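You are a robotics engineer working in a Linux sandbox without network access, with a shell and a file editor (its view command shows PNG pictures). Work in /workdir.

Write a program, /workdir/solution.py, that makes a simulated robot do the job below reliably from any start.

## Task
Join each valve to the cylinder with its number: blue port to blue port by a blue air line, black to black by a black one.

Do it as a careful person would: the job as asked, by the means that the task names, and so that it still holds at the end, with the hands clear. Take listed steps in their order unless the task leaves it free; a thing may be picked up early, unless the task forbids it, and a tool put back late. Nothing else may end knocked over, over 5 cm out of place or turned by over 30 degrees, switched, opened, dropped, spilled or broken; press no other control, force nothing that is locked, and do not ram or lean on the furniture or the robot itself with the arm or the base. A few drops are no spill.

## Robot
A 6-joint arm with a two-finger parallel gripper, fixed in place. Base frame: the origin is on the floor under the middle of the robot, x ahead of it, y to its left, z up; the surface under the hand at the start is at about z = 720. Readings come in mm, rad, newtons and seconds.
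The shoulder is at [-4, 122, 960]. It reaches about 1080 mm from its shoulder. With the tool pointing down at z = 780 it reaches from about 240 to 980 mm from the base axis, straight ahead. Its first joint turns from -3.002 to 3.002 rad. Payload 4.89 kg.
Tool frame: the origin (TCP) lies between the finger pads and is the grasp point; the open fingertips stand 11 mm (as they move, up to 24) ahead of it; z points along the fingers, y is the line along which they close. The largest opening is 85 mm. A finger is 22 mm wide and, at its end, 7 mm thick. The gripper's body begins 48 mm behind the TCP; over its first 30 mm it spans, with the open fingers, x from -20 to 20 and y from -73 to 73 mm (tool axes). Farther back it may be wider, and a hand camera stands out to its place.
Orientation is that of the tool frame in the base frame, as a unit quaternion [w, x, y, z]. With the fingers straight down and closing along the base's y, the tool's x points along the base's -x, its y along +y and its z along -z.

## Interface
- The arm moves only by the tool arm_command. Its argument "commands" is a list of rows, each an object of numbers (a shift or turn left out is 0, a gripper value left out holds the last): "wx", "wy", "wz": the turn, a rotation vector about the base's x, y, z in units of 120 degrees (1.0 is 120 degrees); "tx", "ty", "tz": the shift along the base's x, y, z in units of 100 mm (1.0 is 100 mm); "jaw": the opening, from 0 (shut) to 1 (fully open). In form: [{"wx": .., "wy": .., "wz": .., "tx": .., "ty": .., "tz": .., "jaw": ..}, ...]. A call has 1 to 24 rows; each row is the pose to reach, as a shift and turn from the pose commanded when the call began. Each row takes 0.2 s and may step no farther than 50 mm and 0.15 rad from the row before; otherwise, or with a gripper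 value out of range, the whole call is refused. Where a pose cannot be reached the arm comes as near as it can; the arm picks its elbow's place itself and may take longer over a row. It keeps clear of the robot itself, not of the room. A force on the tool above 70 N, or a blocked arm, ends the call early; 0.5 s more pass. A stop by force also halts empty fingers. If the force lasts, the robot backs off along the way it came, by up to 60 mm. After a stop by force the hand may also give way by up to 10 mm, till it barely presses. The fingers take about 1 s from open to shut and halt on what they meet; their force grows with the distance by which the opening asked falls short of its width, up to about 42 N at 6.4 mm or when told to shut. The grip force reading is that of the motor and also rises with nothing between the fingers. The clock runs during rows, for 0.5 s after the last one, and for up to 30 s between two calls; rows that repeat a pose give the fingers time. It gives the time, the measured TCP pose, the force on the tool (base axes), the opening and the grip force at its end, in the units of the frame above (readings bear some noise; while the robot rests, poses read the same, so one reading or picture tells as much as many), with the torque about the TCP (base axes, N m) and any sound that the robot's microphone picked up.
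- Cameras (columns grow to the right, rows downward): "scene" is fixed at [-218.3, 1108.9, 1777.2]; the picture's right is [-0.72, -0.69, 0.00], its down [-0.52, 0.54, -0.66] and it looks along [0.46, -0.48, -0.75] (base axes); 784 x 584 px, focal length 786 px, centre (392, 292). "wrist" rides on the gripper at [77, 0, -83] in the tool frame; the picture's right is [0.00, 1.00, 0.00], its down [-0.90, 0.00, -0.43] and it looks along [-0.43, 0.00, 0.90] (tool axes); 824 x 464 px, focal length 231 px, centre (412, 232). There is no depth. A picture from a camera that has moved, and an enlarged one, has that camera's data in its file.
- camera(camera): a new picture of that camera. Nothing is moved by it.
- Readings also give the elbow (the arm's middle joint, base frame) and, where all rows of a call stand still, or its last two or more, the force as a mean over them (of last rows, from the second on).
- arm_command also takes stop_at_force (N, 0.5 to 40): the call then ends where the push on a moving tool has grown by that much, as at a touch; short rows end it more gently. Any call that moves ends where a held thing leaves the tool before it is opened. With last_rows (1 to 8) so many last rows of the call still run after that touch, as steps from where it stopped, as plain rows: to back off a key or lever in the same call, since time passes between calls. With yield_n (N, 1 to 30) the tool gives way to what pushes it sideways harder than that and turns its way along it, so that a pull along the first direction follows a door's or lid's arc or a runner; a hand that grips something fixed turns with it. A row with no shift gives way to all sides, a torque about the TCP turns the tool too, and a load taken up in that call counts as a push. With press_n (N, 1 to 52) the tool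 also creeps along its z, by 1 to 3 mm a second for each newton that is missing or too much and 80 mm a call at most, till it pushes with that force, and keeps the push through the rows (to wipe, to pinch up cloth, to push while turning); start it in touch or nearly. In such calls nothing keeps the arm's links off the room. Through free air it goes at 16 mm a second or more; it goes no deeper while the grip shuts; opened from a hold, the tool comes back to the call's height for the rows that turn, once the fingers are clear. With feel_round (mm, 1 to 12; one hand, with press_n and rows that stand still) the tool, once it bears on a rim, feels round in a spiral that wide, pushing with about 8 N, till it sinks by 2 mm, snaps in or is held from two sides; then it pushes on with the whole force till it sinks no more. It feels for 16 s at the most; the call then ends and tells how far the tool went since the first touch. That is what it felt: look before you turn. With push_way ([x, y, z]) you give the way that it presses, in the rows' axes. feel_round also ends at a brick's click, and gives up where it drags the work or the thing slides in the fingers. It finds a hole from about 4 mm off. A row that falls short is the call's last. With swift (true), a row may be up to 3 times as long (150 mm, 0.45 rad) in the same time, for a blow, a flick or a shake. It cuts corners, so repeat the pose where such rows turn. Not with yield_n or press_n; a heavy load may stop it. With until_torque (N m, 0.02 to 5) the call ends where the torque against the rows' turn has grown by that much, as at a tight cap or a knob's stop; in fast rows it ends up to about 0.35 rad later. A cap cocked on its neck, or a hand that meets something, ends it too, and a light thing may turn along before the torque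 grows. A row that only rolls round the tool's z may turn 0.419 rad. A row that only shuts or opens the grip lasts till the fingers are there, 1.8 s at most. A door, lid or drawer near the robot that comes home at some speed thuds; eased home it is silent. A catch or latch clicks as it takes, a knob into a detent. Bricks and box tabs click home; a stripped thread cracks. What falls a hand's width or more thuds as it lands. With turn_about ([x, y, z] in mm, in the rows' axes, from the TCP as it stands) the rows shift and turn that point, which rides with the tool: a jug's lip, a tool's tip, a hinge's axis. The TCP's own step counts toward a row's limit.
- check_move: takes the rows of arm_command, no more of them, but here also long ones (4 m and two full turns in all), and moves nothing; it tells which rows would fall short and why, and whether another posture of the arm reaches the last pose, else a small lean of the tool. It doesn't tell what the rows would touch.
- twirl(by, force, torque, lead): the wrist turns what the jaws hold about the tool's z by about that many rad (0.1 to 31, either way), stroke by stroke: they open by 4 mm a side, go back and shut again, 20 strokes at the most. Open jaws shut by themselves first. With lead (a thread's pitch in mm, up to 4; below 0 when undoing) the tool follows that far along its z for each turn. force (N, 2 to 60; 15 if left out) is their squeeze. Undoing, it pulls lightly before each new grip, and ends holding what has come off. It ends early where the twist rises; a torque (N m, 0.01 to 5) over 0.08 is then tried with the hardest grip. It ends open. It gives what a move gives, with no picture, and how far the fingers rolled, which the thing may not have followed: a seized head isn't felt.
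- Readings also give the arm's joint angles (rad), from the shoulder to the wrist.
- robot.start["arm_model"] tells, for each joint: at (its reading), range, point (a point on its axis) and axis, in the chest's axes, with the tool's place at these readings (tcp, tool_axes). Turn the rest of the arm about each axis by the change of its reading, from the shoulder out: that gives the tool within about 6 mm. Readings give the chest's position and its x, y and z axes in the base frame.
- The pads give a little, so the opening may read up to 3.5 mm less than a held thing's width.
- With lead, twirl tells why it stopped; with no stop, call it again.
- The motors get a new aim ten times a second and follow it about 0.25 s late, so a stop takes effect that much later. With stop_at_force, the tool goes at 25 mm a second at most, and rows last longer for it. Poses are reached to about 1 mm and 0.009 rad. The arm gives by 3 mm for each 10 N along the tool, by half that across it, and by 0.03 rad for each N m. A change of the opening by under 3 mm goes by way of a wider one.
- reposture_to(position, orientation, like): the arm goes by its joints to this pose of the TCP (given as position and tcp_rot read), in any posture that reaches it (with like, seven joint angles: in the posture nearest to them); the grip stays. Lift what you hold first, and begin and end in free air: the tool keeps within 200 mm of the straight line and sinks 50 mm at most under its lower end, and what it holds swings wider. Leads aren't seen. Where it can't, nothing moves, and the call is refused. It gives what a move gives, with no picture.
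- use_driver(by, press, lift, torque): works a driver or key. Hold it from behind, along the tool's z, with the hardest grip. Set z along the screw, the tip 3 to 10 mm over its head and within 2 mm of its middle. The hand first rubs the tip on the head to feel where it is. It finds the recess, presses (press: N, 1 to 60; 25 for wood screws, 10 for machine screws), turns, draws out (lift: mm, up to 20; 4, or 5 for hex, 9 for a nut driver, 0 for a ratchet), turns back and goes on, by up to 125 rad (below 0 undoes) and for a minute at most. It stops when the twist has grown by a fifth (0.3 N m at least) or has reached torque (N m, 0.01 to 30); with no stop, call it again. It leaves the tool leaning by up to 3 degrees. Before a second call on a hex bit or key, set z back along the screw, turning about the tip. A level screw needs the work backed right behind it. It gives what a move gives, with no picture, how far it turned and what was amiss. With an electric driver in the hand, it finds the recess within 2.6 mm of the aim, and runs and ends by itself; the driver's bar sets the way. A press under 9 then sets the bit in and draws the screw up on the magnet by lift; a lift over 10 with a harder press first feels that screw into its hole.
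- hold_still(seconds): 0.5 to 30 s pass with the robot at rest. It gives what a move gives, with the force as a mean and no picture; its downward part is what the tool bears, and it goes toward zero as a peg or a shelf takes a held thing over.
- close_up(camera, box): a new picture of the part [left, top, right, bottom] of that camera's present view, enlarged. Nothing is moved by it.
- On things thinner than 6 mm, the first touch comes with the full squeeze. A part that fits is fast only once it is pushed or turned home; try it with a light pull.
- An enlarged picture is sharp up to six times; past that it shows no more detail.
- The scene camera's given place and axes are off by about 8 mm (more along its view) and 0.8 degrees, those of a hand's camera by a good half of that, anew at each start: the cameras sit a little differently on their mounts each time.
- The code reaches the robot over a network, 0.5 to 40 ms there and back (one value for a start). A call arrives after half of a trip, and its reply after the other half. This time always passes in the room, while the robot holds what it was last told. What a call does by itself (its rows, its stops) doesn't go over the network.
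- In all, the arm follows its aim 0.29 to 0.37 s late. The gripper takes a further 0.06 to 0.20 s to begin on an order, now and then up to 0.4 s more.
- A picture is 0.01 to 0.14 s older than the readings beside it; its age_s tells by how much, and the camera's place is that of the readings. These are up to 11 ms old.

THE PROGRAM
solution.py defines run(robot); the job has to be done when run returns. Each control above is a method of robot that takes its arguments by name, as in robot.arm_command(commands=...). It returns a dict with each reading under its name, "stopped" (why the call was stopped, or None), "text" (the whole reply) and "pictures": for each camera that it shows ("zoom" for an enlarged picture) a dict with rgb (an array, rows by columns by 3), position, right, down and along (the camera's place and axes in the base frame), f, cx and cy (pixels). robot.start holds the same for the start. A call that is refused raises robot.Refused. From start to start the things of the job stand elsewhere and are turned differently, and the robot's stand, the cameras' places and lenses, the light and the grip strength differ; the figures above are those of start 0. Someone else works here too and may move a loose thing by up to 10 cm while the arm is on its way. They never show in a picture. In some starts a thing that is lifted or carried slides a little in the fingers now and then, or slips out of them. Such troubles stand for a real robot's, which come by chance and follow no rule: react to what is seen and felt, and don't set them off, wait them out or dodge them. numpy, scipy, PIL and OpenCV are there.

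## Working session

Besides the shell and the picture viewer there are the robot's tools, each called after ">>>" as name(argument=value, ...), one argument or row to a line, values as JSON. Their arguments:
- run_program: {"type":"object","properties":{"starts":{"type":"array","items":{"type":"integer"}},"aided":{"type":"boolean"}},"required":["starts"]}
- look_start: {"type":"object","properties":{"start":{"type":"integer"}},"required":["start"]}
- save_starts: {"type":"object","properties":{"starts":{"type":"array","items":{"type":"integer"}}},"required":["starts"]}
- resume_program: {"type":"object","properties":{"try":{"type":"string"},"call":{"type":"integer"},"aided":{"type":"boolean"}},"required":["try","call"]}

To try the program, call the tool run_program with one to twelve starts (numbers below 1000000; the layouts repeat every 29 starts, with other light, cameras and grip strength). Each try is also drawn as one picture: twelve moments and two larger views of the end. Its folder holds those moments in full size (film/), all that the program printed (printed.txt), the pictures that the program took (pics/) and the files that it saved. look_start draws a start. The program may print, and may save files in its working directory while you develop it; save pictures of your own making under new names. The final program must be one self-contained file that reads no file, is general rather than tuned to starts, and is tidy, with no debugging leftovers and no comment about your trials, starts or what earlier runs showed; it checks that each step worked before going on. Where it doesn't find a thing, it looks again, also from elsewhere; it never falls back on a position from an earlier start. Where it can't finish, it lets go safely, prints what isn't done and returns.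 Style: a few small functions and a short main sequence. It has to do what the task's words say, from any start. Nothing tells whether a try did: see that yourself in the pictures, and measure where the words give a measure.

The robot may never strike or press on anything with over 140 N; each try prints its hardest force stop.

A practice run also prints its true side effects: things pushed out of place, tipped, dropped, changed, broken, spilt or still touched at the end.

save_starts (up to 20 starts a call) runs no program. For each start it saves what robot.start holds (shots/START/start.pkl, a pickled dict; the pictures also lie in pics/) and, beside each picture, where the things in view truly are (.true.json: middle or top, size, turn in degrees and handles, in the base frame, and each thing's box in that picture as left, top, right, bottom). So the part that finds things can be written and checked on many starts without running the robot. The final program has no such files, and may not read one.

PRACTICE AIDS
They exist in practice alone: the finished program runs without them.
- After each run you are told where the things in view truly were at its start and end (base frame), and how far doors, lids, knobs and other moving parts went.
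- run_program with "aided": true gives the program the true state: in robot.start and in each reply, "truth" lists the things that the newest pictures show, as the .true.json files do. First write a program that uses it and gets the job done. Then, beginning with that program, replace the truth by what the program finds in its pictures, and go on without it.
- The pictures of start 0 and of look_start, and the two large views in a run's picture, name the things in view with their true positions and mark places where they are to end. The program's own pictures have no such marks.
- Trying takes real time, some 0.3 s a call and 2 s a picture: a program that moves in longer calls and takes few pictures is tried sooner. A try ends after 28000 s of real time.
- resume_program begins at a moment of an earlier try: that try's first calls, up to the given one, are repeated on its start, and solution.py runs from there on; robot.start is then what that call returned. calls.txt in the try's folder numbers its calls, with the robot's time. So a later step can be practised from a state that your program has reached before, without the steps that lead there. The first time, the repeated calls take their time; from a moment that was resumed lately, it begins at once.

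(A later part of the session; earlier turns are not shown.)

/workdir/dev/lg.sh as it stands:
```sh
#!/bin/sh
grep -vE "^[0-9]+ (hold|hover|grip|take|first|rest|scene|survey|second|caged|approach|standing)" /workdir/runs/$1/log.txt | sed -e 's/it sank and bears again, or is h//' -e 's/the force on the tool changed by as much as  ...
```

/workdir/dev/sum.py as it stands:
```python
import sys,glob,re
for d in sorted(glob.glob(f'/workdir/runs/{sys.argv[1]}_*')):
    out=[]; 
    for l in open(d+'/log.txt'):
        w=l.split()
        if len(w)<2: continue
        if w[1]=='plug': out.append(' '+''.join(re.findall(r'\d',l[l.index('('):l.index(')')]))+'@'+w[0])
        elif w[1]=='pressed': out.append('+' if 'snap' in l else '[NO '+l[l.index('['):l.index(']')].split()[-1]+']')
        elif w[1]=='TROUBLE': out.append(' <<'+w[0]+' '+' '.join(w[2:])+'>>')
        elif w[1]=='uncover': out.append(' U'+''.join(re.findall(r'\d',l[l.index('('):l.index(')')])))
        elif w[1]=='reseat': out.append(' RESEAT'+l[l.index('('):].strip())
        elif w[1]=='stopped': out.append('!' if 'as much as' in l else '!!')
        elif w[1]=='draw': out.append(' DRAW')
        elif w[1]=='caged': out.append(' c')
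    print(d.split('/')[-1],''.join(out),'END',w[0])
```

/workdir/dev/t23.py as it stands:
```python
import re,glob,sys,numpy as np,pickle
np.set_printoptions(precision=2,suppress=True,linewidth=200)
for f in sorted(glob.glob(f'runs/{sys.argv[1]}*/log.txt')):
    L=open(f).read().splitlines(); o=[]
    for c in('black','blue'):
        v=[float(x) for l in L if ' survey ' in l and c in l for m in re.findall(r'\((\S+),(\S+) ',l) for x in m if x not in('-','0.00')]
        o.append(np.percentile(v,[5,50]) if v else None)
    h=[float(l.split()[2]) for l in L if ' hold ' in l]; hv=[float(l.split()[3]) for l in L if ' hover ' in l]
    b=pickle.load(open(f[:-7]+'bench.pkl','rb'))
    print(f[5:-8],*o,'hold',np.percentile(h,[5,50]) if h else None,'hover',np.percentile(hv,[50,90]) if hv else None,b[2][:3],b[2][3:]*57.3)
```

>>> run_program(
  starts=[113,118,200,201,203,204,205,206,207,209,210,211],
)

```text
start 113: the program ran to its end; ended at 1617 s after 565 calls; force stops 0; side effects: none; picture: runs/029_start113/film.png
truly, at the start (base frame, mm): air line middle [306.0, 711.0, 723.0]; hose coupling middle [365.0, 606.0, 727.0], turned 41.0 degrees; hose coupling middle [399.0, 634.0, 727.0], turned -141.0 degrees; air line middle [239.0, 647.0, 723.0]; hose coupling middle [308.0, 548.0, 727.0], turned 46.0 degrees; hose coupling middle [339.0, 580.0, 727.0], turned -135.0 degrees; air line middle [118.0, 558.0, 722.0]; hose coupling middle [216.0, 486.0, 727.0], turned -115.0 degrees; hose coupling middle [235.0, 527.0, 727.0], turned -115.0 degrees; air line middle [396.0, 818.0, 723.0]; hose coupling middle [436.0, 704.0, 727.0], turned 31.0 degrees; hose coupling middle [475.0, 727.0, 727.0], turned -151.0 degrees; air line middle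 [649.0, 70.0, 723.0]; hose coupling middle [558.0, 151.0, 727.0], turned -143.0 degrees; hose coupling middle [594.0, 178.0, 727.0], turned -151.0 degrees; air line middle [766.0, 237.0, 723.0]
truly, at the end (base frame, mm): air line middle [454.0, 479.0, 821.0]; hose coupling middle [453.0, 365.0, 774.0], turned -120.0 degrees; hose coupling middle [481.0, 569.0, 780.0], turned -174.0 degrees; air line middle [459.0, 492.0, 781.0]; hose coupling middle [529.0, 520.0, 780.0], turned 67.0 degrees; hose coupling middle [390.0, 427.0, 774.0], turned -59.0 degrees; air line middle [582.0, 416.0, 816.0]; hose coupling middle [577.0, 472.0, 780.0], turned -110.0 degrees; hose coupling middle [484.0, 334.0, 774.0], turned -46.0 degrees; air line middle [531.0, 457.0, 814.0]; hose coupling middle [421.0, 396.0, 774.0], turned -129.0 degrees; hose coupling middle [625.0, 424.0, 780.0], turned -32.0 degrees; air line middle [550.0, 487.0, 804.0]; hose coupling middle [653.0, 452.0, 780.0], turned -161.0 degrees; hose coupling middle [450.0, 424.0, 774.0], turned 15.0 degrees; air line middle [466.0, 497.0, 811.0]
All eight lines are joined.

start 118: the program ran to its end; ended at 1560 s after 539 calls; force stops 0; side effects: none; picture: runs/029_start118/film.png
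truly, at the start (base frame, mm): air line middle [159.0, 798.0, 723.0]; hose coupling middle [251.0, 719.0, 727.0], turned 61.0 degrees; hose coupling middle [273.0, 758.0, 727.0], turned -121.0 degrees; air line middle [178.0, 710.0, 723.0]; hose coupling middle [266.0, 628.0, 727.0], turned 59.0 degrees; hose coupling middle [290.0, 666.0, 727.0], turned -123.0 degrees; air line middle [77.0, 635.0, 723.0]; hose coupling middle [159.0, 546.0, 727.0], turned 54.0 degrees; hose coupling middle [186.0, 581.0, 727.0], turned -127.0 degrees; air line middle [202.0, 887.0, 723.0]; hose coupling middle [300.0, 816.0, 727.0], turned 66.0 degrees; hose coupling middle [319.0, 857.0, 727.0], turned -116.0 degrees; air line middle [550.0, 335.0, 723.0]; hose coupling middle [447.0, 387.0, 727.0], turned -116.0 degrees; hose coupling middle [467.0, 427.0, 727.0], turned 68.0 degrees; air line middle [637.0, 382.0, 723.0]
truly, at the end (base frame, mm): air line middle [360.0, 590.0, 807.0]; hose coupling middle [346.0, 471.0, 774.0], turned -139.0 degrees; hose coupling middle [374.0, 675.0, 780.0], turned -178.0 degrees; air line middle [333.0, 620.0, 789.0]; hose coupling middle [284.0, 533.0, 774.0], turned -60.0 degrees; hose coupling middle [422.0, 626.0, 780.0], turned -113.0 degrees; air line middle [390.0, 542.0, 792.0]; hose coupling middle [378.0, 440.0, 774.0], turned -29.0 degrees; hose coupling middle [471.0, 578.0, 780.0], turned -142.0 degrees; air line middle [421.0, 546.0, 813.0]; hose coupling middle [315.0, 502.0, 774.0], turned -111.0 degrees; hose coupling middle [518.0, 531.0, 780.0], turned -152.0 degrees; air line middle [366.0, 650.0, 782.0]; hose coupling middle [450.0, 654.0, 780.0], turned -175.0 degrees; hose coupling middle [312.0, 562.0, 774.0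], turned -45.0 degrees; air line middle [433.0, 610.0, 793.0]
All eight lines are joined.

start 200: the program ran to its end; ended at 1960 s after 702 calls; force stops 0; side effects: none; picture: runs/029_start200/film.png
truly, at the start (base frame, mm): air line middle [306.0, 711.0, 723.0]; hose coupling middle [365.0, 606.0, 727.0], turned 41.0 degrees; hose coupling middle [399.0, 634.0, 727.0], turned -141.0 degrees; air line middle [239.0, 647.0, 723.0]; hose coupling middle [308.0, 548.0, 727.0], turned 46.0 degrees; hose coupling middle [339.0, 580.0, 727.0], turned -135.0 degrees; air line middle [118.0, 558.0, 722.0]; hose coupling middle [216.0, 486.0, 727.0], turned -115.0 degrees; hose coupling middle [235.0, 527.0, 727.0], turned -115.0 degrees; air line middle [396.0, 818.0, 723.0]; hose coupling middle [436.0, 704.0, 727.0], turned 31.0 degrees; hose coupling middle [475.0, 727.0, 727.0], turned -151.0 degrees; air line middle [649.0, 70.0, 723.0]; hose coupling middle [558.0, 151.0, 727.0], turned -143.0 degrees; hose coupling middle [594.0, 178.0, 727.0], turned -151.0 degrees; air line middle [766.0, 237.0, 723.0]
truly, at the end (base frame, mm): air line middle [528.0, 468.0, 829.0]; hose coupling middle [481.0, 568.0, 780.0], turned 160.0 degrees; hose coupling middle [453.0, 365.0, 774.0], turned -115.0 degrees; air line middle [510.0, 441.0, 828.0]; hose coupling middle [577.0, 472.0, 781.0], turned -175.0 degrees; hose coupling middle [484.0, 334.0, 774.0], turned -57.0 degrees; air line middle [502.0, 474.0, 834.0]; hose coupling middle [529.0, 521.0, 780.0], turned 102.0 degrees; hose coupling middle [390.0, 427.0, 774.0], turned -66.0 degrees; air line middle [533.0, 456.0, 838.0]; hose coupling middle [421.0, 396.0, 774.0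], turned -122.0 degrees; hose coupling middle [625.0, 424.0, 780.0], turned -47.0 degrees; air line middle [564.0, 485.0, 813.0]; hose coupling middle [653.0, 452.0, 780.0], turned -156.0 degrees; hose coupling middle [450.0, 424.0, 774.0], turned 12.0 degrees; air line middle [553.0, 502.0, 845.0]
Trying again: the line is caught.
Trying again: the hand is caught in a hose.
Trying again: the coupling does not go into its port.
All eight lines are joined.

start 201: the program ran to its end; ended at 1880 s after 651 calls; force stops 0; side effects: none; picture: runs/029_start201/film.png
truly, at the start (base frame, mm): air line middle [215.0, 822.0, 723.0]; hose coupling middle [269.0, 714.0, 727.0], turned 38.0 degrees; hose coupling middle [305.0, 741.0, 727.0], turned -143.0 degrees; air line middle [201.0, 629.0, 723.0]; hose coupling middle [204.0, 508.0, 727.0], turned 168.0 degrees; hose coupling middle [248.0, 517.0, 727.0], turned 17.0 degrees; air line middle [189.0, 704.0, 724.0]; hose coupling middle [249.0, 602.0, 727.0], turned 40.0 degrees; hose coupling middle [279.0, 621.0, 727.0], turned 39.0 degrees; air line middle [430.0, 834.0, 723.0]; hose coupling middle [480.0, 729.0, 727.0], turned 27.0 degrees; hose coupling middle [520.0, 749.0, 727.0], turned -154.0 degrees; air line middle [557.0, 128.0, 724.0]; hose coupling middle [484.0, 224.0, 727.0], turned 27.0 degrees; hose coupling middle [524.0, 245.0, 727.0], turned 26.0 degrees; air line middle [688.0, 259.0, 723.0]
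truly, at the end (base frame, mm): air line middle [377.0, 547.0, 793.0]; hose coupling middle [382.0, 435.0, 774.0], turned -115.0 degrees; hose coupling middle [410.0, 640.0, 780.0], turned -161.0 degrees; air line middle [360.0, 573.0, 778.0]; hose coupling middle [320.0, 498.0, 774.0], turned -60.0 degrees; hose coupling middle [458.0, 591.0, 780.0], turned 158.0 degrees; air line middle [504.0, 496.0, 811.0]; hose coupling middle [506.0, 543.0, 780.0], turned -158.0 degrees; hose coupling middle [413.0, 404.0, 774.0], turned -48.0 degrees; air line middle [464.0, 524.0, 817.0]; hose coupling middle [350.0, 466.0, 774.0], turned -112.0 degrees; hose coupling middle [554.0, 495.0, 780.0], turned -39.0 degrees; air line middle [398.0, 574.0, 786.0]; hose coupling middle [410.0, 464.0, 774.0], turned 78.0 degrees; hose coupling middle [438.0, 667.0, 780.0], turned 96.0 degrees; air line middle [435.0, 526.0, 780.0]
All eight lines are joined.

start 203: the program ran to its end; ended at 1572 s after 557 calls; force stops 0; side effects: none; picture: runs/029_start203/film.png
truly, at the start (base frame, mm): air line middle [224.0, 856.0, 723.0]; hose coupling middle [288.0, 753.0, 727.0], turned 44.0 degrees; hose coupling middle [321.0, 783.0, 727.0], turned -143.0 degrees; air line middle [150.0, 779.0, 725.0]; hose coupling middle [218.0, 681.0, 727.0], turned 41.0 degrees; hose coupling middle [244.0, 704.0, 727.0], turned 25.0 degrees; air line middle [219.0, 729.0, 723.0]; hose coupling middle [309.0, 650.0, 727.0], turned 60.0 degrees; hose coupling middle [334.0, 687.0, 727.0], turned -122.0 degrees; air line middle [319.0, 821.0, 723.0]; hose coupling middle [371.0, 710.0, 727.0], turned 57.0 degrees; hose coupling middle [396.0, 747.0, 727.0], turned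 -124.0 degrees; air line middle [553.0, 205.0, 723.0]; hose coupling middle [482.0, 303.0, 727.0], turned 25.0 degrees; hose coupling middle [523.0, 322.0, 727.0], turned 25.0 degrees; air line middle [696.0, 358.0, 724.0]
truly, at the end (base frame, mm): air line middle [387.0, 586.0, 843.0]; hose coupling middle [417.0, 471.0, 774.0], turned -121.0 degrees; hose coupling middle [445.0, 675.0, 780.0], turned -38.0 degrees; air line middle [529.0, 518.0, 787.0]; hose coupling middle [541.0, 579.0, 780.0], turned 77.0 degrees; hose coupling middle [448.0, 440.0, 774.0], turned -35.0 degrees; air line middle [472.0, 558.0, 823.0]; hose coupling middle [493.0, 627.0, 780.0], turned 104.0 degrees; hose coupling middle [355.0, 533.0, 774.0], turned -54.0 degrees; air line middle [508.0, 523.0, 785.0]; hose coupling middle [590.0, 530.0, 780.0], turned -89.0 degrees; hose coupling middle [386.0, 502.0, 774.0], turned -130.0 degrees; air line middle [521.0, 606.0, 799.0]; hose coupling middle [617.0, 558.0, 780.0], turned 173.0 degrees; hose coupling middle [415.0, 531.0, 775.0], turned 28.0 degrees; air line middle [474.0, 615.0, 804.0]
All eight lines are joined.

start 204: the program ran to its end; ended at 1532 s after 540 calls; force stops 0; side effects: none; picture: runs/029_start204/film.png
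truly, at the start (base frame, mm): air line middle [247.0, 768.0, 723.0]; hose coupling middle [312.0, 665.0, 727.0], turned 44.0 degrees; hose coupling middle [345.0, 696.0, 727.0], turned -138.0 degrees; air line middle [258.0, 676.0, 723.0]; hose coupling middle [306.0, 569.0, 727.0], turned 28.0 degrees; hose coupling middle [346.0, 590.0, 727.0], turned -153.0 degrees; air line middle [140.0, 597.0, 723.0]; hose coupling middle [228.0, 514.0, 727.0], turned 59.0 degrees; hose coupling middle [252.0, 552.0, 727.0], turned -123.0 degrees; air line middle [315.0, 802.0, 723.0]; hose coupling middle [394.0, 711.0, 727.0], turned 53.0 degrees; hose coupling middle [422.0, 746.0, 727.0], turned -129.0 degrees; air line middle [580.0, 176.0, 723.0]; hose coupling middle [469.0, 225.0, 727.0], turned -125.0 degrees; hose coupling middle [495.0, 262.0, 727.0], turned -133.0 degrees; air line middle [745.0, 342.0, 723.0]
truly, at the end (base frame, mm): air line middle [492.0, 500.0, 812.0]; hose coupling middle [445.0, 604.0, 780.0], turned 159.0 degrees; hose coupling middle [417.0, 400.0, 774.0], turned -121.0 degrees; air line middle [417.0, 547.0, 790.0]; hose coupling middle [355.0, 462.0, 774.0], turned -94.0 degrees; hose coupling middle [494.0, 556.0, 780.0], turned -124.0 degrees; air line middle [454.0, 478.0, 810.0]; hose coupling middle [449.0, 369.0, 774.0], turned -32.0 degrees; hose coupling middle [541.0, 508.0, 780.0], turned -129.0 degrees; air line middle [508.0, 460.0, 806.0]; hose coupling middle [386.0, 431.0, 774.0], turned -110.0 degrees; hose coupling middle [589.0, 460.0, 780.0], turned -165.0 degrees; air line middle [520.0, 441.0, 790.0]; hose coupling middle [414.0, 459.0, 774.0], turned 21.0 degrees; hose coupling middle [617.0, 488.0, 780.0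], turned -45.0 degrees; air line middle [411.0, 547.0, 795.0]
All eight lines are joined.

start 205: the program ran to its end; ended at 1735 s after 609 calls; force stops 0; side effects: none; picture: runs/029_start205/film.png
truly, at the start (base frame, mm): air line middle [159.0, 798.0, 723.0]; hose coupling middle [251.0, 719.0, 727.0], turned 61.0 degrees; hose coupling middle [273.0, 758.0, 727.0], turned -121.0 degrees; air line middle [178.0, 710.0, 723.0]; hose coupling middle [266.0, 628.0, 727.0], turned 59.0 degrees; hose coupling middle [290.0, 666.0, 727.0], turned -123.0 degrees; air line middle [77.0, 635.0, 723.0]; hose coupling middle [159.0, 546.0, 727.0], turned 54.0 degrees; hose coupling middle [186.0, 581.0, 727.0], turned -127.0 degrees; air line middle [202.0, 887.0, 723.0]; hose coupling middle [300.0, 816.0, 727.0], turned 66.0 degrees; hose coupling middle [319.0, 857.0, 727.0], turned -116.0 degrees; air line middle [550.0, 335.0, 723.0]; hose coupling middle [447.0, 387.0, 727.0], turned -116.0 degrees; hose coupling middle [467.0, 427.0, 727.0], turned 68.0 degrees; air line middle [637.0, 382.0, 723.0]
truly, at the end (base frame, mm): air line middle [420.0, 570.0, 826.0]; hose coupling middle [375.0, 675.0, 780.0], turned 150.0 degrees; hose coupling middle [346.0, 471.0, 774.0], turned -102.0 degrees; air line middle [396.0, 541.0, 819.0]; hose coupling middle [422.0, 627.0, 780.0], turned 110.0 degrees; hose coupling middle [284.0, 533.0, 774.0], turned -108.0 degrees; air line middle [379.0, 540.0, 815.0]; hose coupling middle [378.0, 440.0, 774.0], turned -33.0 degrees; hose coupling middle [471.0, 579.0, 780.0], turned -179.0 degrees; air line middle [443.0, 471.0, 827.0]; hose coupling middle [315.0, 502.0, 774.0], turned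 -151.0 degrees; hose coupling middle [519.0, 530.0, 780.0], turned -7.0 degrees; air line middle [362.0, 654.0, 783.0]; hose coupling middle [450.0, 654.0, 780.0], turned -173.0 degrees; hose coupling middle [312.0, 562.0, 774.0], turned -47.0 degrees; air line middle [344.0, 607.0, 805.0]
Trying again: the coupling slipped out of the fingers.
Trying again: the coupling does not go into its port.
All eight lines are joined.

start 206: the program ran to its end; ended at 1560 s after 557 calls; force stops 0; side effects: none; picture: runs/029_start206/film.png
truly, at the start (base frame, mm): air line middle [202.0, 756.0, 723.0]; hose coupling middle [296.0, 680.0, 727.0], turned 63.0 degrees; hose coupling middle [317.0, 719.0, 727.0], turned -65.0 degrees; air line middle [232.0, 639.0, 723.0]; hose coupling middle [317.0, 553.0, 727.0], turned 56.0 degrees; hose coupling middle [342.0, 589.0, 727.0], turned -125.0 degrees; air line middle [108.0, 651.0, 723.0]; hose coupling middle [154.0, 539.0, 727.0], turned 34.0 degrees; hose coupling middle [191.0, 563.0, 727.0], turned -148.0 degrees; air line middle [309.0, 734.0, 723.0]; hose coupling middle [374.0, 632.0, 727.0], turned 51.0 degrees; hose coupling middle [407.0, 662.0, 727.0], turned -138.0 degrees; air line middle [635.0, 156.0, 723.0]; hose coupling middle [518.0, 187.0, 727.0], turned -116.0 degrees; hose coupling middle [537.0, 227.0, 727.0], turned -124.0 degrees; air line middle [738.0, 210.0, 723.0]
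truly, at the end (base frame, mm): air line middle [385.0, 510.0, 811.0]; hose coupling middle [417.0, 400.0, 774.0], turned -97.0 degrees; hose coupling middle [445.0, 604.0, 780.0], turned 169.0 degrees; air line middle [445.0, 476.0, 814.0]; hose coupling middle [448.0, 369.0, 774.0], turned -33.0 degrees; hose coupling middle [541.0, 508.0, 780.0], turned -150.0 degrees; air line middle [469.0, 487.0, 835.0]; hose coupling middle [493.0, 556.0, 780.0], turned 67.0 degrees; hose coupling middle [355.0, 462.0, 774.0], turned -111.0 degrees; air line middle [510.0, 405.0, 798.0]; hose coupling middle [590.0, 460.0, 780.0], turned 158.0 degrees; hose coupling middle [386.0, 431.0, 774.0], turned -141.0 degrees; air line middle [530.0, 497.0, 802.0]; hose coupling middle [617.0, 487.0, 780.0], turned -154.0 degrees; hose coupling middle [414.0, 460.0, 774.0], turned 20.0 degrees; air line middle [487.0, 526.0, 818.0]
All eight lines are joined.

start 207: the program ran to its end; ended at 1564 s after 551 calls; force stops 0; side effects: none; picture: runs/029_start207/film.png
truly, at the start (base frame, mm): air line middle [237.0, 745.0, 723.0]; hose coupling middle [320.0, 658.0, 727.0], turned 56.0 degrees; hose coupling middle [346.0, 694.0, 727.0], turned -126.0 degrees; air line middle [250.0, 629.0, 724.0]; hose coupling middle [346.0, 555.0, 727.0], turned -118.0 degrees; hose coupling middle [365.0, 596.0, 727.0], turned -114.0 degrees; air line middle [176.0, 620.0, 724.0]; hose coupling middle [229.0, 507.0, 727.0], turned 42.0 degrees; hose coupling middle [250.0, 532.0, 727.0], turned -149.0 degrees; air line middle [380.0, 776.0, 723.0]; hose coupling middle [493.0, 733.0, 727.0], turned 81.0 degrees; hose coupling middle [501.0, 777.0, 727.0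], turned -101.0 degrees; air line middle [557.0, 204.0, 723.0]; hose coupling middle [483.0, 299.0, 727.0], turned -154.0 degrees; hose coupling middle [523.0, 320.0, 727.0], turned -161.0 degrees; air line middle [755.0, 269.0, 724.0]
truly, at the end (base frame, mm): air line middle [457.0, 508.0, 802.0]; hose coupling middle [493.0, 556.0, 780.0], turned 76.0 degrees; hose coupling middle [355.0, 463.0, 774.0], turned -65.0 degrees; air line middle [517.0, 467.0, 809.0]; hose coupling middle [590.0, 460.0, 780.0], turned -158.0 degrees; hose coupling middle [386.0, 431.0, 774.0], turned -105.0 degrees; air line middle [493.0, 500.0, 825.0]; hose coupling middle [445.0, 604.0, 780.0], turned 144.0 degrees; hose coupling middle [417.0, 400.0, 774.0], turned -134.0 degrees; air line middle [491.0, 471.0, 799.0]; hose coupling middle [448.0, 369.0, 774.0], turned -44.0 degrees; hose coupling middle [541.0, 508.0, 780.0], turned -91.0 degrees; air line middle [463.0, 580.0, 807.0]; hose coupling middle [522.0, 583.0, 780.0], turned -155.0 degrees; hose coupling middle [383.0, 491.0, 774.0], turned -47.0 degrees; air line middle [483.0, 507.0, 796.0]
All eight lines are joined.

start 209: the program ran to its end; ended at 1784 s after 639 calls; force stops 0; side effects: none; picture: runs/029_start209/film.png
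truly, at the start (base frame, mm): air line middle [313.0, 870.0, 723.0]; hose coupling middle [360.0, 759.0, 727.0], turned 37.0 degrees; hose coupling middle [397.0, 783.0, 727.0], turned -147.0 degrees; air line middle [321.0, 742.0, 723.0]; hose coupling middle [410.0, 661.0, 727.0], turned 60.0 degrees; hose coupling middle [434.0, 699.0, 727.0], turned -122.0 degrees; air line middle [241.0, 630.0, 723.0]; hose coupling middle [347.0, 573.0, 727.0], turned 74.0 degrees; hose coupling middle [361.0, 616.0, 727.0], turned -108.0 degrees; air line middle [414.0, 901.0, 723.0]; hose coupling middle [485.0, 803.0, 727.0], turned 48.0 degrees; hose coupling middle [515.0, 836.0, 727.0], turned -134.0 degrees; air line middle [687.0, 231.0, 723.0]; hose coupling middle [573.0, 270.0, 727.0], turned -120.0 degrees; hose coupling middle [595.0, 309.0, 727.0], turned 72.0 degrees; air line middle [750.0, 365.0, 723.0]
truly, at the end (base frame, mm): air line middle [482.0, 579.0, 802.0]; hose coupling middle [488.0, 471.0, 774.0], turned -135.0 degrees; hose coupling middle [516.0, 674.0, 780.0], turned -164.0 degrees; air line middle [547.0, 567.0, 800.0]; hose coupling middle [565.0, 626.0, 781.0], turned 90.0 degrees; hose coupling middle [426.0, 533.0, 774.0], turned -66.0 degrees; air line middle [572.0, 547.0, 809.0]; hose coupling middle [519.0, 440.0, 774.0], turned -36.0 degrees; hose coupling middle [612.0, 578.0, 780.0], turned -78.0 degrees; air line middle [584.0, 538.0, 799.0]; hose coupling middle [457.0, 502.0, 774.0], turned -115.0 degrees; hose coupling middle [660.0, 530.0, 780.0], turned -74.0 degrees; air line middle [514.0, 621.0, 797.0]; hose coupling middle [516.0, 499.0, 774.0], turned 45.0 degrees; hose coupling middle [543.0, 702.0, 781.0],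 turned 48.0 degrees; air line middle [554.0, 564.0, 792.0]
Trying again: the coupling does not go into its port.
All eight lines are joined.

start 210: the program ran to its end; ended at 1699 s after 619 calls; force stops 0; side effects: none; picture: runs/029_start210/film.png
truly, at the start (base frame, mm): air line middle [378.0, 762.0, 723.0]; hose coupling middle [445.0, 661.0, 727.0], turned 45.0 degrees; hose coupling middle [477.0, 692.0, 727.0], turned -137.0 degrees; air line middle [270.0, 732.0, 723.0]; hose coupling middle [366.0, 658.0, 727.0], turned 64.0 degrees; hose coupling middle [386.0, 698.0, 727.0], turned -118.0 degrees; air line middle [222.0, 671.0, 723.0]; hose coupling middle [306.0, 585.0, 727.0], turned 56.0 degrees; hose coupling middle [332.0, 621.0, 727.0], turned -126.0 degrees; air line middle [443.0, 838.0, 723.0]; hose coupling middle [523.0, 748.0, 727.0], turned 53.0 degrees; hose coupling middle [551.0, 783.0, 727.0], turned -129.0 degrees; air line middle [646.0, 147.0, 717.0]; hose coupling middle [592.0, 256.0, 727.0], turned 14.0 degrees; hose coupling middle [636.0, 266.0, 727.0], turned 13.0 degrees; air line middle [860.0, 278.0, 723.0]
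truly, at the end (base frame, mm): air line middle [600.0, 535.0, 814.0]; hose coupling middle [551.0, 639.0, 780.0], turned 138.0 degrees; hose coupling middle [523.0, 436.0, 774.0], turned -127.0 degrees; air line middle [504.0, 577.0, 777.0]; hose coupling middle [461.0, 498.0, 774.0], turned -50.0 degrees; hose coupling middle [600.0, 592.0, 781.0], turned -177.0 degrees; air line middle [571.0, 503.0, 812.0]; hose coupling middle [554.0, 404.0, 774.0], turned -46.0 degrees; hose coupling middle [647.0, 543.0, 780.0], turned -150.0 degrees; air line middle [618.0, 434.0, 819.0]; hose coupling middle [492.0, 466.0, 774.0], turned -115.0 degrees; hose coupling middle [696.0, 495.0, 780.0], turned -41.0 degrees; air line middle [591.0, 586.0, 791.0]; hose coupling middle [551.0, 464.0, 774.0], turned 68.0 degrees; hose coupling middle [579.0, 667.0, 780.0], turned 88.0 degrees; air line middle [626.0, 483.0, 781.0]
Trying again: the coupling slipped out of the fingers.
Trying again: the fingers missed the coupling.
All eight lines are joined.

start 211: the program ran to its end; ended at 2334 s after 840 calls; force stops 0; side effects: none; picture: runs/029_start211/film.png
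truly, at the start (base frame, mm): air line middle [232.0, 599.0, 723.0]; hose coupling middle [299.0, 499.0, 727.0], turned 45.0 degrees; hose coupling middle [331.0, 530.0, 727.0], turned -136.0 degrees; air line middle [223.0, 711.0, 723.0]; hose coupling middle [252.0, 593.0, 727.0], turned 24.0 degrees; hose coupling middle [293.0, 612.0, 727.0], turned -156.0 degrees; air line middle [100.0, 603.0, 723.0]; hose coupling middle [194.0, 527.0, 727.0], turned 63.0 degrees; hose coupling middle [215.0, 565.0, 727.0], turned -121.0 degrees; air line middle [346.0, 758.0, 723.0]; hose coupling middle [351.0, 637.0, 727.0], turned 14.0 degrees; hose coupling middle [395.0, 647.0, 727.0], turned -168.0 degrees; air line middle [601.0, 260.0, 724.0]; hose coupling middle [514.0, 342.0, 727.0], turned -144.0 degrees; hose coupling middle [549.0, 369.0, 727.0], turned -146.0 degrees; air line middle [748.0, 226.0, 723.0]
truly, at the end (base frame, mm): air line middle [490.0, 499.0, 821.0]; hose coupling middle [445.0, 604.0, 780.0], turned 95.0 degrees; hose coupling middle [417.0, 400.0, 774.0], turned -124.0 degrees; air line middle [542.0, 440.0, 797.0]; hose coupling middle [542.0, 508.0, 780.0], turned -113.0 degrees; hose coupling middle [448.0, 369.0, 774.0], turned -56.0 degrees; air line middle [384.0, 555.0, 815.0]; hose coupling middle [355.0, 462.0, 774.0], turned -85.0 degrees; hose coupling middle [493.0, 556.0, 780.0], turned -157.0 degrees; air line middle [506.0, 487.0, 823.0]; hose coupling middle [386.0, 431.0, 774.0], turned -111.0 degrees; hose coupling middle [589.0, 459.0, 780.0], turned -21.0 degrees; air line middle [496.0, 503.0, 803.0]; hose coupling middle [473.0, 632.0, 780.0], turned -59.0 degrees; hose coupling middle [445.0, 429.0, 774.0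], turned -99.0 degrees; air line middle [468.0, 497.0, 796.0]
Trying again: the coupling slipped out of the fingers.
Trying again: the coupling does not lie as it seemed to.
Trying again: the coupling does not lie as it seemed to.
Trying again: the coupling does not go into its port.
All eight lines are joined.
```

```bash
cd /workdir; ls runs | tail -13; python3 dev/sum.py 029; python3 dev/t23.py 029 | cut -c1-100
```

```text
028_start34
029_start113
029_start118
029_start200
029_start201
029_start203
029_start204
029_start205
029_start206
029_start207
029_start209
029_start210
029_start211
029_start113  013@112+ 112@196+ 012@295+ 110@375+ 011@468+ 113@553+ U102! 003@717+ 102@804+ 010@902+ 111@985+ 000@1080+ 101@1168+ 001@1262+ 103@1346+ U100! 002@1481+ 100@1567+ END 1616
029_start118  013@115+ 112@200+ 012@298+ 110@377+ 011@475+ 113@559+ 010@667+ 111@752+ 000@866+ 101@952+ 003@1046+ 102@1134+ 001@1221[NO 0.6] 001@1267+ 103@1342+ 002@1429+ 100@1511+ END 1560
029_start200  013@112+ 112@199+ 012@303+ 110@384+ 011@488+ 113@576+ 010@678+ 111@759+ 000@871+! <<958 the line is caught>> 101@1055+!!!!!!!!!!!!!!!! <<1128 the hand is caught in a hose>> U102! 003@1259+ 102@1341+ RESEAT(1, 1, 3) 3.00[NO -7.7]! RESEAT(1, 1, 3) 3.00[NO -0.4]! 001@1554+ c <<1649 the coupling does not go into its port>> 103@1735+ 002@1825+ 100@1909+ END 1960
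029_start201  013@115+ 112@224+ 012@324+ 012@469+ 110@550+! 011@646+ 113@729+ 010@830+ 111@911+ 000@1024+ 101@1107+ 003@1202+ 102@1286+ 001@1374+ 103@1454+ U100! DRAW U100! c 002@1741+ 100@1826+ END 1880
029_start203  013@116+ 112@201+ 012@301+ 110@380+ 011@474+ 113@557+ 010@660+ 111@738[NO 2.9] 111@764+ 000@875+ 101@962+ U102! 003@1098+ 102@1186+ 001@1272+ 103@1352+ 002@1442+ 100@1519+ END 1572
029_start204  013@113+ 112@196+ 012@292+ 110@370+ 011@464+ 113@546+ 010@647+ 111@726+ 000@838+ 101@923+ 003@1011+ 102@1096+ 001@1188+ 103@1306+ 002@1396+ 100@1480+ END 1532
029_start205  013@112+ 112@196+ 012@296+ 110@377+ 011@474+ 113@561+ 010@674+!! <<748 the coupling slipped out of the fingers>> 111@835+ 000@950+ 101@1038 <<1058 the coupling does not go into its port>> 101@1159+ 003@1252+ 102@1345+ 001@1434+ 103@1513+ 002@1604+ 100@1685+ END 1735
029_start206  013@110+ 112@213+ 012@311+ 110@387+ 011@477+ 113@559+ 010@664+ 111@744+ 000@861+ 101@951 101@959+ U102! 003@1090+ 102@1177+ 001@1263+ 103@1347+ 002@1434+ 100@1513+ END 1560
029_start207  013@114+ 112@199+ 012@293+ 110@377+ 011@476+ 113@561+ 010@659+ 111@742+ U102! 003@911+ 102@1001+ 000@1091+ 101@1177+ 001@1266+ 103@1348+ 002@1432+ 100@1511+ END 1564
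029_start209  013@110+ 112@191+ 012@287+ 110@365+ 011@459+ 113@539+ 003@659+ 102@744+ 010@840+ 111@922+ 000@1009+ 101@1094[NO 3.9] 101@1127[NO 6.2] 101@1149[NO 4.1] <<1184 the coupling does not go into its port>> U101! 101@1326+ U103! 001@1464+ 103@1543+ c 002@1644+ 100@1727 100@1739+ END 1784
029_start210  013@114+ 112@198+ 012@293+ 110@372+ 011@471+ 113@556+ 003@676+ 102@761+ 010@857+!! <<930 the coupling slipped out of the fingers>> 111@1018+ 000@1110+ c 101@1216+ 001@1308+ 103@1392+ 002@1482+!! <<1547 the fingers missed the coupling>> c 100@1635+! END 1699
029_start211  013@118+! <<192 the coupling slipped out of the fingers>> <<263 the coupling does not lie as it seemed to>> <<331 the coupling does not lie as it seemed to>> 013@446+! c 112@575+ U011! 011@722+ 113@807+ 012@906+ 110@993+ 010@1093+ 111@1174+ U102! U102! U102! 003@1431+ 102@1516 <<1521 the coupling does not go into its port>>! U102!!!! U102! 102@1720+ U101! 000@1851+ 101@1935+ 001@2027+ 103@2108+ 002@2197+ 100@2280+ END 2334
029_start113 [0.51 0.55] [0.54 0.57] hold [0.48 0.54] hover [0.52 0.95] [ 1.2  -1.12  0.08] [-0.12 -
029_start118 [0.46 0.5 ] [0.45 0.5 ] hold [0.45 0.52] hover [0.7  1.04] [-1.11  3.02 -7.  ] [0.41 0.
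029_start200 [0.33 0.58] [0.53 0.56] hold [0.45 0.55] hover [0.48 0.92] [-0.24  1.15 -2.38] [-0.17  
029_start201 [0.32 0.6 ] [0.54 0.61] hold [0.42 0.52] hover [0.99 1.16] [-6.74  0.69 -6.65] [0.12 0.
029_start203 [0.5  0.55] [0.5  0.55] hold [0.45 0.53] hover [0.56 0.78] [ 0.14 -4.88 -3.86] [ 0.3  -
029_start204 [0.5  0.52] [0.36 0.5 ] hold [0.4 0.5] hover [0.65 1.02] [ 5.43 -0.74  1.41] [-0.12  0.
029_start205 [0.48 0.51] [0.45 0.51] hold [0.44 0.52] hover [0.49 0.93] [2.54 1.63 3.39] [0.72 0.3  
029_start206 [0.42 0.47] [0.43 0.5 ] hold [0.43 0.54] hover [0.8  1.21] [ 0.32 -2.72  1.85] [-0.59 -
029_start207 [0.48 0.52] [0.49 0.53] hold [0.39 0.51] hover [0.53 0.81] [-5.62  0.73  6.16] [ 0.17 -
029_start209 [0.52 0.55] [0.45 0.52] hold [0.44 0.52] hover [0.85 1.22] [-5.22 -1.4  11.37] [-0.18 -
029_start210 [0.52 0.57] [0.44 0.56] hold [0.46 0.53] hover [0.56 0.94] [-0.47  3.96 -6.86] [ 0.21 -
029_start211 [0.32 0.57] [0.48 0.54] hold [0.46 0.51] hover [0.74 2.17] [ 1.77 -1.37  4.83] [-0.    
```

```bash
cd /workdir; f(){ echo "== $1"; cut -c1-160 runs/029_start$1/log.txt | sed -e 's/the force on the tool changed by as much as was asked; the commanded p//' -e 's/it sank and bears again, or is h//' | grep -v "hover\|scene" | grep -B$2 -A$3 "$4"; }; f 200 9 16 "line is caught"; f 211 5 3 "does not lie"
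```

```text
== 200
871 plug (0, 0, 0) 80 [0. 0.]
885 hold 0.55 [-0.5  0.1 -0.1] 32.72 0.04 [-7.6  0.1 21.1] [ 1.2  0.5 -0.5]
891 hold 0.55 [-0.1 -0.4  1. ] 34.41 0.05 [-7.8 -0.3 22.1] [-0.4 -0.2 -0.4]
898 pressed [-0.6  0.7 -5.4] snap   [-0.9 -0.1  9. ]
920 survey 6 14s blue (0.58,0.54 0.86/0.66 b0.0) (0.57,0.56 0.89/0.69 b0.0) (0.57,0.55 0.90/0.70 b0.0) (0.54,- 0.73/0.00 b0.0)
920 second [ 58.4 216.9] 0.00 0.38
920 take 40 0 24.00 True 0.38
947 grip 13.30 [ 0.1 -0.2  0.1]
958 stopped stopped in row 2: os [ 1.1  0.9 -4.2] [430.5 532.1 949.8]
958 TROUBLE the line is caught
973 hold 0.53 [0.1 0.4 1. ] 80.39 0.53 [-6.1  0.4 22.6] [ 0.  -0.4  0.6]
1004 web 5 5 11295 {'102': 8}
1016 survey 7 12s blue (0.61,0.59 0.90/0.70 b0.0) (0.59,0.58 0.89/0.69 b0.0) (0.58,0.57 0.88/0.68 b0.0) (0.59,- 0.73/0.00 b0.0)
1016 second [133.1 183. ] 0.00 0.59
1016 take 40 0 24.00 True 0.59
1043 grip 13.40 [-0.1 -0.1  0. ]
1055 approach 5.01 0.00 0.00 wind 79
1055 plug (1, 0, 1) -90 [-43.5  11.7]
1064 hold 0.58 [-0.1  0.1  0.2] 39.73 0.61 [-6.7  0.1 20.1] [-0.1  0.3  0.6]
1071 hold 0.36 [0.3 0.1 0.3] 42.07 0.57 [-6.4  0.2 20.4] [-0.3 -1.  -0.1]
1078 pressed [-0.5 -0.2 -2.5] snap   [-0.8 -0.7  9.3]
1081 stopped stopped in row 3: os [-0.5 -3.   0.6] [552.7 495.5 801.6]
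1084 stopped stopped in row 6: os [ 0.2 -0.9 -1.7] [552.4 495.6 845.6]
1087 stopped stopped in row 7: os [-1.7  0.5 -0.9] [581.1 467.7 829.7]
1088 stopped stopped in row 2: os [-0.3 -0.4 -2.2] [579.9 468.1 835.7]
1090 stopped stopped in row 5: os [0.5 0.4 0.8] [568.7 455.6 821.2]
== 211
192 TROUBLE the coupling slipped out of the fingers
226 web 1 5 553 {}
243 survey 2 11s black (0.57,0.56 0.75/0.55 b1.2) (0.56,0.56 0.78/0.58 b0.0) (0.54,0.51 0.75/0.55 b2.0) (0.31,- 0.58/0.00 b0.8)
243 second [ 106.6 -294.8] 0.77 0.00
243 take 32 0 24.00 True 0.00
263 TROUBLE the coupling does not lie as it seemed to
296 web 2 5 580 {}
314 survey 3 8s black (0.62,0.61 0.76/0.56 b2.2) (0.61,0.54 0.77/0.57 b2.0) (0.59,0.58 0.81/0.61 b0.0) (0.32,- 0.46/0.00 b0.8)
314 second [ 105.8 -288.3] 0.80 0.00
314 take 32 0 24.00 True 0.00
331 TROUBLE the coupling does not lie as it seemed to
365 web 3 5 585 {}
382 survey 4 9s black (0.62,0.60 0.76/0.56 b2.1) (0.58,0.57 0.79/0.59 b0.0) (0.56,0.51 0.75/0.55 b2.0) (0.32,- 0.51/0.00 b0.9)
382 second [ 106.9 -296.9] 0.94 False
```

```bash
cd /workdir; ls; wc -l src/*; cat build_final.sh
```

```text
__pycache__
build.sh
build_final.sh
dev
pics
runs
shots
solution.py
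src
start0
  356 src/a_base.py
  215 src/b_ports.py
  185 src/c_see.py
  147 src/d_hose.py
   78 src/e_pile.py
   58 src/e_web.py
  270 src/f_plan.py
  215 src/g_act.py
  236 src/h_main.py
 1760 total
#!/bin/sh
cd /workdir; python3 - <<'P'
import glob,re
parts=[open(f).read().strip('\n') for f in sorted(glob.glob('src/*.py'))]
text='\n\n\n'.join(parts)+'\n'
text=''.join(l for l in text.splitlines(True) if not re.match(r'\s*log\(',l))
open('solution.py','w').write(text)
P
python3 -m py_compile solution.py && wc -l solution.py
```

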